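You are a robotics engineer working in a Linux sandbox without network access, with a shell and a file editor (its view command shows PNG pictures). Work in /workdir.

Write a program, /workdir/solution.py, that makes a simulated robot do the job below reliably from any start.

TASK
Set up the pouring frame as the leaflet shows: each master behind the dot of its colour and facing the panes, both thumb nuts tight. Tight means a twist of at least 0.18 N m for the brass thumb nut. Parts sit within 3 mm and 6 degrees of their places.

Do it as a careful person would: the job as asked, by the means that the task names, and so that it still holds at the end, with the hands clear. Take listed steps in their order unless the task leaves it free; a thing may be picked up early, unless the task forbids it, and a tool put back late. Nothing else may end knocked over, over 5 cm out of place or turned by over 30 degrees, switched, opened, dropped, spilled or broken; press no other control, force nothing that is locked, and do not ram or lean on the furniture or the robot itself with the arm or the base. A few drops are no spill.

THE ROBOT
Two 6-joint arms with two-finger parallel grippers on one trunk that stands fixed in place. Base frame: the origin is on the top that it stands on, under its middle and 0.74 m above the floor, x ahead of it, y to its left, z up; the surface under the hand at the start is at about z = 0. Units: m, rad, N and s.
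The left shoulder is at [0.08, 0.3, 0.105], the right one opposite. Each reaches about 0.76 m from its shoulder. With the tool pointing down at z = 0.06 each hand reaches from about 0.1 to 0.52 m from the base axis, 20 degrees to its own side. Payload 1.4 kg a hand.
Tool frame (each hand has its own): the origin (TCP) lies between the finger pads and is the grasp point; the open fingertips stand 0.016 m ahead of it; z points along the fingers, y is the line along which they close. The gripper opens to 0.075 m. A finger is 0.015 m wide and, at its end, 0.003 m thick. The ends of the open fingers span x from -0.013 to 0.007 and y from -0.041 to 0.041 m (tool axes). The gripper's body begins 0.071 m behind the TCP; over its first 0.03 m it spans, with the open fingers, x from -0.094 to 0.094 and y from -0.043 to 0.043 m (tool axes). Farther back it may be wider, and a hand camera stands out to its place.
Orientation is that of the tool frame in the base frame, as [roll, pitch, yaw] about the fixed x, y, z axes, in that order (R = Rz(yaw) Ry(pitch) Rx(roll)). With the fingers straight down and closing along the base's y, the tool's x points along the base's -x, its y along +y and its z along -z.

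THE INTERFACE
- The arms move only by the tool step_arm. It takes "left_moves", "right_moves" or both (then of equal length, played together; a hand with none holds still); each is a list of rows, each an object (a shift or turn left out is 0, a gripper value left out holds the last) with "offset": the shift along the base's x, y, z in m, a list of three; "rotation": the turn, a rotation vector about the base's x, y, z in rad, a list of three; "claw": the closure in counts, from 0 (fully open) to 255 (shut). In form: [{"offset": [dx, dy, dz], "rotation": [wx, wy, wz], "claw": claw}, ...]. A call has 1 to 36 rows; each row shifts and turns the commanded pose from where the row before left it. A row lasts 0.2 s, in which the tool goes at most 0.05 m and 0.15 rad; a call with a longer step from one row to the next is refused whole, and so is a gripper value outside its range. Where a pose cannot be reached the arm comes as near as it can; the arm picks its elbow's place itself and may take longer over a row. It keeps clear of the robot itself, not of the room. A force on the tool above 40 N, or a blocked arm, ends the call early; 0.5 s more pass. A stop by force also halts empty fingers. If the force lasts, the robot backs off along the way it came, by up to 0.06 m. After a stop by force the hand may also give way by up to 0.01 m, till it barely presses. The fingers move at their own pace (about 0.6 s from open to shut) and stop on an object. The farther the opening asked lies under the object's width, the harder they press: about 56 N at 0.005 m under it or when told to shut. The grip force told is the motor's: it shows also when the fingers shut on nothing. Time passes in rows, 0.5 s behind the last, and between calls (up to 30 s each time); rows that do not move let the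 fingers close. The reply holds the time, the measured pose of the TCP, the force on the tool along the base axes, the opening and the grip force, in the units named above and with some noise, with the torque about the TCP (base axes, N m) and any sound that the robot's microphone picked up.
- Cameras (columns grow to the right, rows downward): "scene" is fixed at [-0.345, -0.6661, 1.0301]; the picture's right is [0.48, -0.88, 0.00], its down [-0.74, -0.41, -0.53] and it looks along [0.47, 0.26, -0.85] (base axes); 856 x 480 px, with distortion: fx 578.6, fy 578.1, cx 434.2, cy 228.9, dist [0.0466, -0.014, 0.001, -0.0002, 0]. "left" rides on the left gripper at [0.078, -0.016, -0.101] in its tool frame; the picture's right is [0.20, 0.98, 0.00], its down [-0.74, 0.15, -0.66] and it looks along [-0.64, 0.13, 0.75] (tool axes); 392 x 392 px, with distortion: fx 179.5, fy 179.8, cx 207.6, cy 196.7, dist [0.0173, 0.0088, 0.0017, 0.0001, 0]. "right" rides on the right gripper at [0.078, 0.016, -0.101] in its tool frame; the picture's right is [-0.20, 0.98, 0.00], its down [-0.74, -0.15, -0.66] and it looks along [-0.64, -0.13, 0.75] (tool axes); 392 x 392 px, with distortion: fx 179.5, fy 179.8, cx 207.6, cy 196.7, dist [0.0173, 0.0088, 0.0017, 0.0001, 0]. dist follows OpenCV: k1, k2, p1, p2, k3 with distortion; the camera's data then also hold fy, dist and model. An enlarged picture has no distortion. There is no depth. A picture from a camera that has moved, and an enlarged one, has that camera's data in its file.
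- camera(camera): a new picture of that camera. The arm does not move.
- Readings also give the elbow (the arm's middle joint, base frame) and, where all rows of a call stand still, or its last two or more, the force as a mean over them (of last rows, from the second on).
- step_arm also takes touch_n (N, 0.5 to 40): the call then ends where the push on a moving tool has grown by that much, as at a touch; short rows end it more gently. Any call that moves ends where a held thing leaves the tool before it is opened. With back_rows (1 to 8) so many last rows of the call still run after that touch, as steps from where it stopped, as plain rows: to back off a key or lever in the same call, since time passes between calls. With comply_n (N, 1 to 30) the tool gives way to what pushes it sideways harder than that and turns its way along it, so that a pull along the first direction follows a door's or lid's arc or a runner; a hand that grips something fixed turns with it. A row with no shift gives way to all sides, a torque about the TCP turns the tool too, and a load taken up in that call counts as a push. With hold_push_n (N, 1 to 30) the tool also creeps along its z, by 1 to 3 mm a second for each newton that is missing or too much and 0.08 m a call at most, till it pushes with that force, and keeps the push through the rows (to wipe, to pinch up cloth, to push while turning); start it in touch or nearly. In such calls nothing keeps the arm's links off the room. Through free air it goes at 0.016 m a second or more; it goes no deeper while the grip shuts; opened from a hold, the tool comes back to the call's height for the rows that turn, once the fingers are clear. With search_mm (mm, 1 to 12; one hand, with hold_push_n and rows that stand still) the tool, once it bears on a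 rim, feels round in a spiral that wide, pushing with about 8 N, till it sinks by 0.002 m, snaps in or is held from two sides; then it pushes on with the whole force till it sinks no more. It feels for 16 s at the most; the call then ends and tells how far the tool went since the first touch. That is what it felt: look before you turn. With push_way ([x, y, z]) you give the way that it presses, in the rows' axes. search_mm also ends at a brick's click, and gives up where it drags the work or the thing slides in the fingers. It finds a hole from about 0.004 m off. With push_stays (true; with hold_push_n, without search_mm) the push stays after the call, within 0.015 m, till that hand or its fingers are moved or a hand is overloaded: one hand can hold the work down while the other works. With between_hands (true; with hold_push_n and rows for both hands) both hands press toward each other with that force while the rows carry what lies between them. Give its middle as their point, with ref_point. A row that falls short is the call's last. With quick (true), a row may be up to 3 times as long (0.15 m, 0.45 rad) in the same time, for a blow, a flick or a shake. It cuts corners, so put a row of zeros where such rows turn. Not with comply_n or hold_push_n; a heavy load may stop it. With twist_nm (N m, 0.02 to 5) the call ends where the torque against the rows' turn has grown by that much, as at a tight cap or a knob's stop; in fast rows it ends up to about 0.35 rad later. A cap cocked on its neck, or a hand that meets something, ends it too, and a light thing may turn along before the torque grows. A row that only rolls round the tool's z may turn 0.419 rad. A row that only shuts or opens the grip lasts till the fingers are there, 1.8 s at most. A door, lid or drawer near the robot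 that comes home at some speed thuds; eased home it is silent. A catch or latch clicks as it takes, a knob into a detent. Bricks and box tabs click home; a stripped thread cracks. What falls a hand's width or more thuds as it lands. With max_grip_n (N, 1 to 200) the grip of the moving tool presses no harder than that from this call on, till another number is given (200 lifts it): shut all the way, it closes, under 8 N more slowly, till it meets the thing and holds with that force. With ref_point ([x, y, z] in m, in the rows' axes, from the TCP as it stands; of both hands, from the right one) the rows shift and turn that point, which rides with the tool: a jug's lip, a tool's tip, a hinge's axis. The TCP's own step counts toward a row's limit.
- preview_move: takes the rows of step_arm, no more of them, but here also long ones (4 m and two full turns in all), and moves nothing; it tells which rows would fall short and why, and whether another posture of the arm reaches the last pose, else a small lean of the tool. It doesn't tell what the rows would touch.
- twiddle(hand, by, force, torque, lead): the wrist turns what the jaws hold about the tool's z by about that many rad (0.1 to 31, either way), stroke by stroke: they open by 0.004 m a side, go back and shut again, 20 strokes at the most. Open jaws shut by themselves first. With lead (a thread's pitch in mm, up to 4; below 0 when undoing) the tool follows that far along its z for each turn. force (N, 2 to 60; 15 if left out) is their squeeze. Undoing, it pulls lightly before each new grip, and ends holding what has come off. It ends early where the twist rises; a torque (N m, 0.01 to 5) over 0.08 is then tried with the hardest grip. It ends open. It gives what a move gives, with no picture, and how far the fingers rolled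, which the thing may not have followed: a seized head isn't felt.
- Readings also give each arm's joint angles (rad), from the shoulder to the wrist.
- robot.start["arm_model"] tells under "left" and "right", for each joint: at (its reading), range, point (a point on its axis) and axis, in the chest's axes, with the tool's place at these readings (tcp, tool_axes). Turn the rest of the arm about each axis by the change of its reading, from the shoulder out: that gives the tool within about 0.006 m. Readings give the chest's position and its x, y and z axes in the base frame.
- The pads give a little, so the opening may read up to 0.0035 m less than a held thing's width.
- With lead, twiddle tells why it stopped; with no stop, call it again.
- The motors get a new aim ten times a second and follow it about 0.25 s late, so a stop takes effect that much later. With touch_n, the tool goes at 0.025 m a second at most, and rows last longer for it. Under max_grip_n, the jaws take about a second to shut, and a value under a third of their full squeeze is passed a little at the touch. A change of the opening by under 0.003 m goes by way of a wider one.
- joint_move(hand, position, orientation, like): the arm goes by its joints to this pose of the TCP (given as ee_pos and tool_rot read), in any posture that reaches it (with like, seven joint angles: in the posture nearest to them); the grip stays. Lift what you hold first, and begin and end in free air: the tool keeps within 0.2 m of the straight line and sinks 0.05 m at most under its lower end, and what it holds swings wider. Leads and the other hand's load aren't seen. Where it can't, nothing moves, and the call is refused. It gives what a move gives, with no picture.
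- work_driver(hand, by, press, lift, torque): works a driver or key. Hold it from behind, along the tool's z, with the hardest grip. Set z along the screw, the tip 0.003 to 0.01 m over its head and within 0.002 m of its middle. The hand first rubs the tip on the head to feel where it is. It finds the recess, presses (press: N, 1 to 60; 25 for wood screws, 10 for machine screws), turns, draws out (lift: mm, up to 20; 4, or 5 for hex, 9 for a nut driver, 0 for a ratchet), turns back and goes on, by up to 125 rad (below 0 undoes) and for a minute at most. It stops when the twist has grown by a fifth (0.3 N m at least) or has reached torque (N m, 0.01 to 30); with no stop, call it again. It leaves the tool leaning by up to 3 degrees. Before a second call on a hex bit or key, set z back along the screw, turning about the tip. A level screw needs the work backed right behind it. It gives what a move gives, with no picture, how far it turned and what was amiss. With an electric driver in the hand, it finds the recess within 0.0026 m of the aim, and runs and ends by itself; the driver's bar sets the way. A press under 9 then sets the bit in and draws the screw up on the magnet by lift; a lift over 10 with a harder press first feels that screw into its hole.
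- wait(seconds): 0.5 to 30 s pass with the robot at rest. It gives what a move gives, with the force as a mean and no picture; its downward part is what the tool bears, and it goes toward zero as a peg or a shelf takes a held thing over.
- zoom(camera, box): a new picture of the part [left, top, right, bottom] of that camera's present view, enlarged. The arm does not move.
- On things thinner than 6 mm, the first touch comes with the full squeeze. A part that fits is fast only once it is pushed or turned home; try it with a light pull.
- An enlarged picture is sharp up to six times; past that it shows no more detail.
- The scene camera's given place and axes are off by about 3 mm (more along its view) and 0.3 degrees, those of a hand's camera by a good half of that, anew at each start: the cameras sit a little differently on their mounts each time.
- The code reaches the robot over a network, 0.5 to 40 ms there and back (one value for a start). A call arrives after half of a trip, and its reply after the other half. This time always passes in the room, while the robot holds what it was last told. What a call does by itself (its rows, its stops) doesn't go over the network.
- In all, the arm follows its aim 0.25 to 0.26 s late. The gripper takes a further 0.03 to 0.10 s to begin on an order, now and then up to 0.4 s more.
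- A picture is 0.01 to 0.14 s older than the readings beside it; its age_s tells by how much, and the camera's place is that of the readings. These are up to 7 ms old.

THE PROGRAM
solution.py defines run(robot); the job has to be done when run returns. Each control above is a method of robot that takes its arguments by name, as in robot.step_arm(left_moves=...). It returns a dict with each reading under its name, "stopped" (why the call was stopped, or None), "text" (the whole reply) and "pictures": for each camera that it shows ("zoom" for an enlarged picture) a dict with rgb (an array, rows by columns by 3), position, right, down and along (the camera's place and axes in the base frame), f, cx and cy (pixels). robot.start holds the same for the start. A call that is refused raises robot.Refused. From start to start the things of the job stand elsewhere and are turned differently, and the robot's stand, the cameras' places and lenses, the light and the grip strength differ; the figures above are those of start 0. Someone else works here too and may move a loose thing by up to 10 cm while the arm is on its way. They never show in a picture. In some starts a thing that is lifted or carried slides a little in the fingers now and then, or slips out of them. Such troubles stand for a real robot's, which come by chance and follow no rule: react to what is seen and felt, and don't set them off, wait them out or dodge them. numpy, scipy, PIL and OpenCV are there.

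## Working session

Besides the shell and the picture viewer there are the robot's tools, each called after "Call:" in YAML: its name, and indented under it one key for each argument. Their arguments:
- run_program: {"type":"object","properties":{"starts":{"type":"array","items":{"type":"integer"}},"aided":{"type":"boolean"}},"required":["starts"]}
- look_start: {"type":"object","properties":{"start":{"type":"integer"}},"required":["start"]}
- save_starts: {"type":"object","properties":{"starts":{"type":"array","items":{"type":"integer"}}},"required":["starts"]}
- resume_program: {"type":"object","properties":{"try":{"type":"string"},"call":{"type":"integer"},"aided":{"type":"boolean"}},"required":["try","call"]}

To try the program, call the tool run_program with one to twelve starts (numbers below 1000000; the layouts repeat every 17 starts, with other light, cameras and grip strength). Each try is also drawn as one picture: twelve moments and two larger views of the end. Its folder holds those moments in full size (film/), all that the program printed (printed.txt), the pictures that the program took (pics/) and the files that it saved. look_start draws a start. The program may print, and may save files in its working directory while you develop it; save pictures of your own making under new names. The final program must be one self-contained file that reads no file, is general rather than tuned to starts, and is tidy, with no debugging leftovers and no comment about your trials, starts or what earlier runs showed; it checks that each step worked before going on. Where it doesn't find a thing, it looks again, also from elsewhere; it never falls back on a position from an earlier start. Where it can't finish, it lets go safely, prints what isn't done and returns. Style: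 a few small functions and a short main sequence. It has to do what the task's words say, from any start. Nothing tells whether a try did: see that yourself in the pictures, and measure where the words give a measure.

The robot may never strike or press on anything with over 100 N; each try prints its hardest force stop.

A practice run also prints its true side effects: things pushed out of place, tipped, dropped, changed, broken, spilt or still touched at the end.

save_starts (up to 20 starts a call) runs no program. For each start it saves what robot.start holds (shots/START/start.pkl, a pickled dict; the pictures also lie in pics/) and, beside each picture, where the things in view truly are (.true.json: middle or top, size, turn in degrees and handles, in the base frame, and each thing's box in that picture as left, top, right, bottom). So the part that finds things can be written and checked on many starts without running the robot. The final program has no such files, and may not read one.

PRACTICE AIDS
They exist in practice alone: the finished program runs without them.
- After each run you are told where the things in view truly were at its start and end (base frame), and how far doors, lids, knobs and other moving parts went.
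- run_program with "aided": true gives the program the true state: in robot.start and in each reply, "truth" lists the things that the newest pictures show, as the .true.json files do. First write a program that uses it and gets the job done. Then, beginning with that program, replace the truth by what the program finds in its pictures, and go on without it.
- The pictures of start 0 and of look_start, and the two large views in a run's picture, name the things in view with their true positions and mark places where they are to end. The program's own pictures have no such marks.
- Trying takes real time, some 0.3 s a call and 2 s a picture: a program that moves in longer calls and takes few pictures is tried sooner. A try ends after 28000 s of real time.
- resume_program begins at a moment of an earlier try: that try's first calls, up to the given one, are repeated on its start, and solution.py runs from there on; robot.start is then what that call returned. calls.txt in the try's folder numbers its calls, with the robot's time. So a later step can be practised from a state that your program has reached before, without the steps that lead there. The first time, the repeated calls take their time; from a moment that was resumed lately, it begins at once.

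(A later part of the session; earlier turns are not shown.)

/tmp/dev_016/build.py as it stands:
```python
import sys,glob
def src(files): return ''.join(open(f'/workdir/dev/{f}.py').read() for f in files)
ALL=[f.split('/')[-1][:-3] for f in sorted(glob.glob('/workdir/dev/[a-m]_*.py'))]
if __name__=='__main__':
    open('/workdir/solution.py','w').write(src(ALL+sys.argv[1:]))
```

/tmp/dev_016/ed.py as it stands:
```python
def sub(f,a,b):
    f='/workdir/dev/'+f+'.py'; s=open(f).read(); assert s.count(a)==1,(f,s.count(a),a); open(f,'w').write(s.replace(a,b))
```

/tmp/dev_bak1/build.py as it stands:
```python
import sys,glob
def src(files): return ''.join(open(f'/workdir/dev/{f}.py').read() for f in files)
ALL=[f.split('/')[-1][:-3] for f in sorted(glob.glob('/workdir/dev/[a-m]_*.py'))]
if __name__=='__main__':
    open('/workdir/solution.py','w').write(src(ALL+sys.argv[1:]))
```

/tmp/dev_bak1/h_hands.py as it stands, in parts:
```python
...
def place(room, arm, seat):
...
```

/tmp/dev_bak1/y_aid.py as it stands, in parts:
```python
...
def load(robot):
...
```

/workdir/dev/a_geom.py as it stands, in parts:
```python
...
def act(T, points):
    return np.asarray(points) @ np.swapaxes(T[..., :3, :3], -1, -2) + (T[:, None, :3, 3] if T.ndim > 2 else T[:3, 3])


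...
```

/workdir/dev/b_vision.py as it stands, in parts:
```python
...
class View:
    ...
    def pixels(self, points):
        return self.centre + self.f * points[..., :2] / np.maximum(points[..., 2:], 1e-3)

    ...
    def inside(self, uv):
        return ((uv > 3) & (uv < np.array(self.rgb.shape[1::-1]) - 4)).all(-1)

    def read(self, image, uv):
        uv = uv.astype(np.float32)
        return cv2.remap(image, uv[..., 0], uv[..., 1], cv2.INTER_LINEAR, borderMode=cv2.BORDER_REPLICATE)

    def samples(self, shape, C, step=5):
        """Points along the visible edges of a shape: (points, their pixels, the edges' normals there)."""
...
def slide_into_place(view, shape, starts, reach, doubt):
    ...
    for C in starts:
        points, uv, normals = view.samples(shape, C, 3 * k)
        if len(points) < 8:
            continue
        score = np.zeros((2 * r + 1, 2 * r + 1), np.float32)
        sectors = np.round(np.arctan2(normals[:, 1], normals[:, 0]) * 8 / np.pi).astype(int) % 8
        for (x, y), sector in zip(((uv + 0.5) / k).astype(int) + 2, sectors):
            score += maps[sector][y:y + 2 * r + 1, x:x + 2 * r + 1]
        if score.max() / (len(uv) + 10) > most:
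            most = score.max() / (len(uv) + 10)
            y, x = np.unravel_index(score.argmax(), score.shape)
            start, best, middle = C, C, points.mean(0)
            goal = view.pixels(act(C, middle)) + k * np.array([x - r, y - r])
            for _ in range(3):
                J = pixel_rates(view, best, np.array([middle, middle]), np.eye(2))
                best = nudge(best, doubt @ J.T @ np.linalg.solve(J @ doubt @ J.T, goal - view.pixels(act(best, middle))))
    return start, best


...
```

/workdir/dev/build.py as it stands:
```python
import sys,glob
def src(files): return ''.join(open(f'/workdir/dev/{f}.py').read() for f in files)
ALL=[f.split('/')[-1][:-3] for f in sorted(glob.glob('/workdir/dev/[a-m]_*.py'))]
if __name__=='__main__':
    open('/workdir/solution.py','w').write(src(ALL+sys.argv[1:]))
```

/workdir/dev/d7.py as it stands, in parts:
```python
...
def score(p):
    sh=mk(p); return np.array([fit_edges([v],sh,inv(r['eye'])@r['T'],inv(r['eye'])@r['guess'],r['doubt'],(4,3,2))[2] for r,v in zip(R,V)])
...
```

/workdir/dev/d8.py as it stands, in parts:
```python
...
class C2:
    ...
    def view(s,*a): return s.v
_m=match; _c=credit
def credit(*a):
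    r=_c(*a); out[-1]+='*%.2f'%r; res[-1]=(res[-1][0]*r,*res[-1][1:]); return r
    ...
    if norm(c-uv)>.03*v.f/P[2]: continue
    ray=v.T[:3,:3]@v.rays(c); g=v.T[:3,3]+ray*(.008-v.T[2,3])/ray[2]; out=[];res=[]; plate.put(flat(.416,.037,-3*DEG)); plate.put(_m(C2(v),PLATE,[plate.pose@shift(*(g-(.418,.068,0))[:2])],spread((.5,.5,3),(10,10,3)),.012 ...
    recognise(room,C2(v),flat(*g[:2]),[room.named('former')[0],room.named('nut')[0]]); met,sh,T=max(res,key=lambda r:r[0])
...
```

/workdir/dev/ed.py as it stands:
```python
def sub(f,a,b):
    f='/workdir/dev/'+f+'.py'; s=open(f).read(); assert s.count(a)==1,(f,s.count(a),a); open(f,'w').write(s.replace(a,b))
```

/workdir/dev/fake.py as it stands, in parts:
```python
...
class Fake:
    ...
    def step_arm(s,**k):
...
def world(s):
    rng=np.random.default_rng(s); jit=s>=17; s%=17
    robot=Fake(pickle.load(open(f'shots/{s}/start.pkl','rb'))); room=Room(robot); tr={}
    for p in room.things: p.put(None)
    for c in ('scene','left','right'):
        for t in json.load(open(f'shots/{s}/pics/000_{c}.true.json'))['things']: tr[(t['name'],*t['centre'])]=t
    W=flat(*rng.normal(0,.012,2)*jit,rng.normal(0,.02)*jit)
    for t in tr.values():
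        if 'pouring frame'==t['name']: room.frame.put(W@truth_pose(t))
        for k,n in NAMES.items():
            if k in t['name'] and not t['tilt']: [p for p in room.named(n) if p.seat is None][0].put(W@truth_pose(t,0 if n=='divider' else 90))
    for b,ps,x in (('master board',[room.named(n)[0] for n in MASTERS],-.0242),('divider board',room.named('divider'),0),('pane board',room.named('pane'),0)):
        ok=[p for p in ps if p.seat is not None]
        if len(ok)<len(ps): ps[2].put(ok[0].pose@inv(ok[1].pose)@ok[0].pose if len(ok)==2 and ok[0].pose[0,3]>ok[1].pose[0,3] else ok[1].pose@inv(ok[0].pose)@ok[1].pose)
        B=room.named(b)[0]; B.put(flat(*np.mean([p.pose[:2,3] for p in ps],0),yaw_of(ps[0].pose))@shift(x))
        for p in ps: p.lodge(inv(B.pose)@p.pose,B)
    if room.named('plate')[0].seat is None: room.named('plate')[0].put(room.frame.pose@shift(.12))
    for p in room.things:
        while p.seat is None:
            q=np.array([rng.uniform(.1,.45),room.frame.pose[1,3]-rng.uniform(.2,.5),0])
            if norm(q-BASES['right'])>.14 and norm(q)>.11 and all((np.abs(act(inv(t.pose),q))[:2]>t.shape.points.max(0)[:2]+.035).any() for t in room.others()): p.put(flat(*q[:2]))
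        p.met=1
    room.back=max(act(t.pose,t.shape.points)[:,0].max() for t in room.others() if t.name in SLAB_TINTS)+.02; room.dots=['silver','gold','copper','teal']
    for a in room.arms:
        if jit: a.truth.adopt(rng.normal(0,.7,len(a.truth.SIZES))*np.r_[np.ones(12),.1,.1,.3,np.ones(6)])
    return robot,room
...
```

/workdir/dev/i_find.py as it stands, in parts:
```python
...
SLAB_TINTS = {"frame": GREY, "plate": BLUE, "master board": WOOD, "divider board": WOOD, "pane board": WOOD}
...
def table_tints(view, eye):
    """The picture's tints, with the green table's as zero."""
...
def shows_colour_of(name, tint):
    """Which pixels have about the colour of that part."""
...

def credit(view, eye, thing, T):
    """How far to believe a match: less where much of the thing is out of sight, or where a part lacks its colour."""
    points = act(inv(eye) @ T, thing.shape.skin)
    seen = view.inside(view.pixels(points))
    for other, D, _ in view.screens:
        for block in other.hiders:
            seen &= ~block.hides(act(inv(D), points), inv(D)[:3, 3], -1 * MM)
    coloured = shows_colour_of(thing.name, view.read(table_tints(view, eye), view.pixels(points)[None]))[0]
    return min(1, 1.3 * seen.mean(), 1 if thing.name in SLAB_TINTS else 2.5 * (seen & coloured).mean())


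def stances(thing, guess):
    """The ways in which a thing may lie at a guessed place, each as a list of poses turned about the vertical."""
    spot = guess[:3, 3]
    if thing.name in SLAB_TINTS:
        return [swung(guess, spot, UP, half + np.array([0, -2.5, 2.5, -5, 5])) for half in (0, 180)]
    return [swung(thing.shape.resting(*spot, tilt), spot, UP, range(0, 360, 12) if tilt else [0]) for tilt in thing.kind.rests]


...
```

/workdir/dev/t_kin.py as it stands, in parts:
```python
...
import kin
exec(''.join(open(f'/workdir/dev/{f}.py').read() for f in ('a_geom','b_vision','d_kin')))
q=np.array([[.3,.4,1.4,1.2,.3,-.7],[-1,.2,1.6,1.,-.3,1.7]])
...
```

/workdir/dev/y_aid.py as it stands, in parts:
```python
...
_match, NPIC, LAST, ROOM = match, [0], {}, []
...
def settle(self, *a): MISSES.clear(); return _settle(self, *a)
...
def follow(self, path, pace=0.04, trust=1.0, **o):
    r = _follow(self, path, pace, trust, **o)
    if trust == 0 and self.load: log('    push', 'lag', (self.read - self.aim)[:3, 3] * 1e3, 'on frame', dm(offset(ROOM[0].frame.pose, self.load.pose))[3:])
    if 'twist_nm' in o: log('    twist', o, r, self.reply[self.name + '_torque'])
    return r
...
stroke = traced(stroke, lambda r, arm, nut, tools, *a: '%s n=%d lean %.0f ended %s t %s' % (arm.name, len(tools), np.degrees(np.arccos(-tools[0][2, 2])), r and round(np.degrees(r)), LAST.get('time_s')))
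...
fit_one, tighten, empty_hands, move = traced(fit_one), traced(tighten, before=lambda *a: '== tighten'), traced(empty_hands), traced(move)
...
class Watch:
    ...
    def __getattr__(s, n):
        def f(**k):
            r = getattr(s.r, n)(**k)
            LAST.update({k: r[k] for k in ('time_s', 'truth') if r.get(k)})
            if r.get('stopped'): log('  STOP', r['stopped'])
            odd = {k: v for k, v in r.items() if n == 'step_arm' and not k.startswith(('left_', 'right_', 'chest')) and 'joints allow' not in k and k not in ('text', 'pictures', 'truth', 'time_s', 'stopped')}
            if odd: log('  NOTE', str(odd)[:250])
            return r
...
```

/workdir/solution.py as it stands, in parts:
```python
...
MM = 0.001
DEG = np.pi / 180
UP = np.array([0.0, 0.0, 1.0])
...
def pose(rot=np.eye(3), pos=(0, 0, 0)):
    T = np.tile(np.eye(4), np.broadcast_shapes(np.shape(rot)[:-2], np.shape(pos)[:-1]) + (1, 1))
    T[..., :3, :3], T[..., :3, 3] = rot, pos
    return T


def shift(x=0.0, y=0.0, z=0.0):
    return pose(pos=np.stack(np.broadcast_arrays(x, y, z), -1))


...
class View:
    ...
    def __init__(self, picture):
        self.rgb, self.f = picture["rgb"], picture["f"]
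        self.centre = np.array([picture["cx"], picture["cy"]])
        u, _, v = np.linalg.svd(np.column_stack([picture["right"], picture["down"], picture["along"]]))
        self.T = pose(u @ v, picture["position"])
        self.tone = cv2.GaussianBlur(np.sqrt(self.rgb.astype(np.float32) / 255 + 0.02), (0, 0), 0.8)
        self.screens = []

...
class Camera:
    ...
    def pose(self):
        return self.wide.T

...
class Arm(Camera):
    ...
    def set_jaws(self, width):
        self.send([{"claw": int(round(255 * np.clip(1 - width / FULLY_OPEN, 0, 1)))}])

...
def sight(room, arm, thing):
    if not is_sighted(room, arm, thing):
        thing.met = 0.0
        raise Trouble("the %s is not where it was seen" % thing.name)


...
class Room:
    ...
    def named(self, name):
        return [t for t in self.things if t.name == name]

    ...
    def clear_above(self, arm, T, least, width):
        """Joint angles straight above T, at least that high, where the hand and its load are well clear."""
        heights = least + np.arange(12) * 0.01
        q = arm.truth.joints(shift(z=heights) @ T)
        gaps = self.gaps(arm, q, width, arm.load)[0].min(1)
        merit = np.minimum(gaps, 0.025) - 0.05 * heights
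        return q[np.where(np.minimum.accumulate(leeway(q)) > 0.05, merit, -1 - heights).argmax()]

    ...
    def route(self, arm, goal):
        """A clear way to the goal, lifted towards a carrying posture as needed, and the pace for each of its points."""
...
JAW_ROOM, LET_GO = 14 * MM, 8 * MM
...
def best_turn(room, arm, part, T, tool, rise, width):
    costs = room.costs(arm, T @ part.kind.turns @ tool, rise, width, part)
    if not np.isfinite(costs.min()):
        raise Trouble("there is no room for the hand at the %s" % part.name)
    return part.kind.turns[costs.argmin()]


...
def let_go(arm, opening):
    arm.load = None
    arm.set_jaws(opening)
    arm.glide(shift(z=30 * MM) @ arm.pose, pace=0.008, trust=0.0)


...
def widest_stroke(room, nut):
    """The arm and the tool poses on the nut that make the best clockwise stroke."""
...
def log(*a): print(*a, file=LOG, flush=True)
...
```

View /workdir/dev/v/a.jpg

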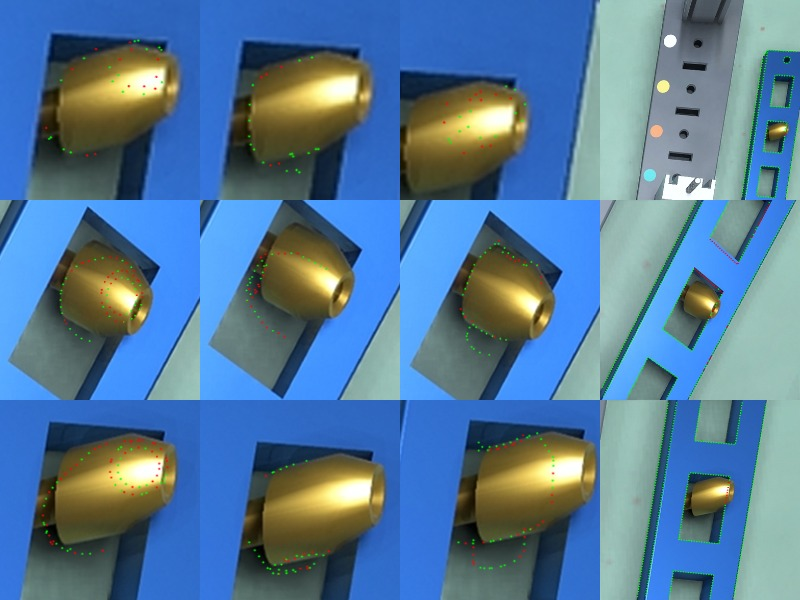

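```bash
cd /workdir/dev; python3 - <<'E'
from ed import sub
sub('b_vision','''        if score.max() / (len(uv) + 10) > most:
            most = score.max() / (len(uv) + 10)
''','''        if score.max() / np.sqrt(len(uv)) > most:
            most = score.max() / np.sqrt(len(uv))
''')
s=open('i_find.py').read()
a=s.index('def credit('); b=s.index('def stances(')
s=s[:a]+'''def credit(view, eye, thing, T):
    """How far to believe a match: less where much of the thing is out of sight, or where a part lacks its colour."""
    C, bare = inv(eye) @ T, copy.copy(view)
    uv, bare.screens = view.pixels(act(C, thing.shape.skin)), []
    seen = view.inside(uv).mean() * len(view.samples(thing.shape, C)[0]) / (len(bare.samples(thing.shape, C)[0]) + 1)
    coloured = shows_colour_of(thing.name, view.read(table_tints(view, eye), uv[None])).mean()
    return min(1, 1.5 * seen, 1 if thing.name in SLAB_TINTS else 2.5 * coloured)


'''+s[b:]
open('i_find.py','w').write(s)
E
cd /workdir; sed -i 's/plate.met=1; t0/plate.met=1; v.T=flat(.416,.037,-3*DEG)@inv(plate.pose)@v.T; plate.put(flat(.416,.037,-3*DEG)); ray=v.T[:3,:3]@v.rays(c); g=v.T[:3,3]+ray*(.008-v.T[2,3])\/ray[2]; t0/' dev/d8.py; timeout 550 python3 dev/d8.py
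```

```text
003_start1/pics/010_zoom.json 1.7 px/mm F0:0.53*1.00 N0:0.54*0.78 F85:0.62*1.00 F50:0.98*1.00 [417.88  67.51   9.06] -9 4.3s
004_start1/pics/011_zoom.json 1.7 px/mm F0:0.53*1.00 N0:0.52*0.71 F86:0.62*1.00 F47:0.59*1.00 N91:0.47*0.79 N52:0.39*0.92 [423.77  69.05   7.89] -119 6.2s
012_start1/pics/037_zoom.json 1.7 px/mm F0:0.61*1.00 N0:0.35*0.68 F89:0.46*1.00 F50:0.55*1.00 N84:0.48*1.00 N56:0.31*0.80 [416.99  66.08  10.76] 0 2.6s
012_start1/pics/089_zoom.json 3.6 px/mm F0:0.46*1.00 N0:0.32*0.80 F88:0.66*1.00 F47:0.85*1.00 [417.36  67.93  10.25] -6 1.9s
012_start1/pics/105_zoom.json 3.7 px/mm F0:0.42*1.00 N0:0.39*0.75 F95:0.55*1.00 F48:0.89*1.00 [417.5   67.73   9.63] -4 1.9s
```

View /workdir/dev/v/a.jpg

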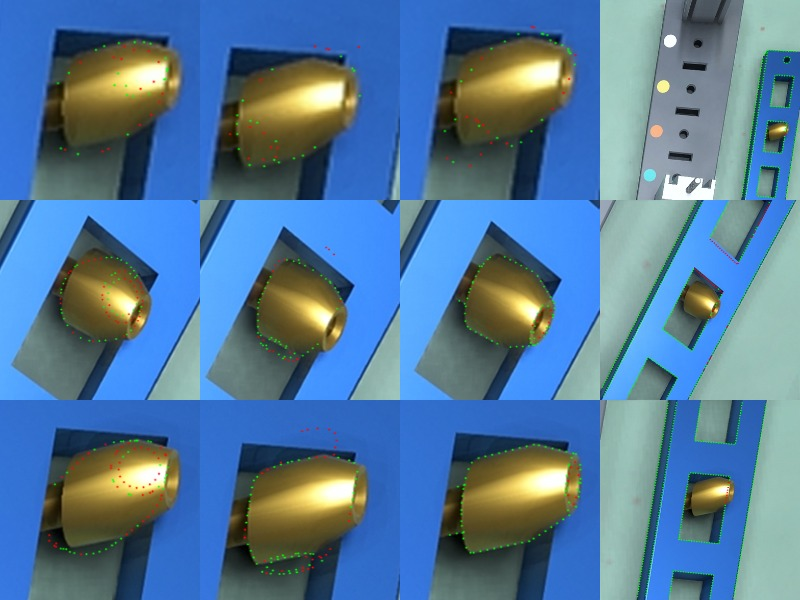

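```bash
cd /workdir; python3 - <<'E'
import pickle
plans={2:dict(former=1,silver=1,divider=1,nut=1),5:dict(former=2,gold=1,copper=1,plate=1),8:dict(former=1,teal=1,divider=2,nut=1),9:dict(silver=1,gold=1,copper=1,teal=1),11:dict(former=3,divider=1,undo=1)}
keys=[(list(map(float,pickle.load(open(f'shots/{s}/start.pkl','rb'))['pictures']['scene']['position'])),p) for s,p in plans.items()]
open('dev/y_drop.py','w').write('''
PLANS=%r
PLAN, CARRIES, RNG = {}, {}, np.random.default_rng(int(time.time()))
_put_in, _fit, _run2, _tighten = put_in, fit, run, tighten
def put_in(room, arm, place):
    part = arm.load
    CARRIES[part.name] = CARRIES.get(part.name, 0) + 1
    if PLAN.get(part.name) == CARRIES[part.name]:
        turned = best_turn(room, arm, part, place.pose, part.kind.turns, inv(part.seat), place.sink + 0.008, arm.width + LET_GO)
        path, pace = room.route(arm, room.clear_above(arm, place.pose @ turned @ inv(part.seat), place.sink + 0.02, arm.width))
        k = max(2, int(len(path) * RNG.uniform(0.1, 0.9)))
        arm.follow(path[:k], pace[:k])
        log('!! DEV DROP', part.name, (part.pose[:3, 3] * 1e3).round())
        arm.robot.step_arm(**{arm.name + '_moves': [{'claw': 0}]})
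        arm.set_jaws(0)
    return _put_in(room, arm, place)
def fit(room, name, seats):
    if not PLAN: return _fit(room, name, seats)
    if name == 'pane' and 'undo' not in PLAN: return
    global ATTEMPTS
    ATTEMPTS = 3
    try: _fit(room, name, seats)
    except Trouble as e:
        log('!! GAVE UP', name, e)
        for t in room.named(name):
            if t.holder is None: t.met = 0.7
        empty_hands(room)
def tighten(room, nut):
    if PLAN and 'undo' not in PLAN: return
    _tighten(room, nut)
    if PLAN:
        arm, tools = widest_stroke(room, nut)
        for twist in (0.18, 0.24, 0.3, 0.4):
            arm.settle(shift(z=20 * MM) @ nut.pose @ tools[-1]); sight(room, arm, room.frame)
            r = stroke(arm, nut, tools[::-1][:4], 0.006, twist); log('!! UNDO', twist, r and r / DEG)
            if r is None: break
        let_go(arm, arm.width)
def run(robot):
    for key, plan in PLANS:
        if norm(np.array(key) - robot.start['pictures']['scene']['position']) < 2e-4: PLAN.update(plan)
    log('PLAN', PLAN)
    _run2(robot)
'''%keys)
s=open('dev/y_aid.py').read()
s=s.replace("""            if r.get('stopped'): log""","""            for t in r.get('truth') or []:
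                if t['tilt'] > 12 and not any(a.load for a in ROOM[0].arms) and LAST.get(t['name']) != t['centre']:
                    LAST[t['name']] = t['centre']; log('  TRUTH', t['name'], t['centre'], t['tilt'], t['yaw'])
            if r.get('stopped'): log""")
s=s.replace("if odd: log('  NOTE', str(odd)[:250])","if odd: log('  NOTE', str(odd)[:200])").replace("'joints allow' not in k and ","").replace("not k.startswith(('left_', 'right_', 'chest'))","not k.startswith(('left_', 'right_', 'chest')) and 'joints allow' not in k")
open('dev/y_aid.py','w').write(s)
E
python3 dev/build.py z_util y_aid y_drop; cd /tmp; python3 -m pyflakes /workdir/solution.py 2>&1 | head; python3 -c "
import runpy,os; os.chdir('/tmp'); runpy.run_path('/workdir/solution.py')"; grep -n "joints allow" /workdir/dev/y_aid.py | cut -c1-200; grep -n "\.clear\b\|\.covered\|\.origin\|forget\|share_in_view" /workdir/dev/[a-m]_*.py
```

```text
python3.13: No module named pyflakes
78:            odd = {k: v for k, v in r.items() if n == 'step_arm' and not k.startswith(('left_', 'right_', 'chest')) and 'joints allow' not in k and k not in ('text', 'pictures', 'truth', 'time_s', 
```

```bash
cd /workdir; cat > dev/lint.py <<'E'
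import ast,sys,builtins,symtable,re
src=open(sys.argv[1] if len(sys.argv)>1 else '/workdir/solution.py').read()
top=symtable.symtable(src,'s','exec'); G={s.get_name() for s in top.get_symbols() if s.is_assigned() or s.is_imported() or s.is_namespace()}|set(dir(builtins))
def walk(t):
    for s in t.get_symbols():
        if s.is_global() and s.is_referenced() and s.get_name() not in G: print('undefined',s.get_name(),'in',t.get_name())
    for c in t.get_children(): walk(c)
walk(top)
for n in sorted(G-set(dir(builtins))):
    if len(re.findall(r'\b%s\b'%n,src))<2 and n!='run': print('unused',n)
print(len(src.split('\n')),'lines; longest',max(map(len,src.split('\n'))))
E
python3 dev/lint.py
```

```text
unused jpath
unused json
unused os
1766 lines; longest 393
```

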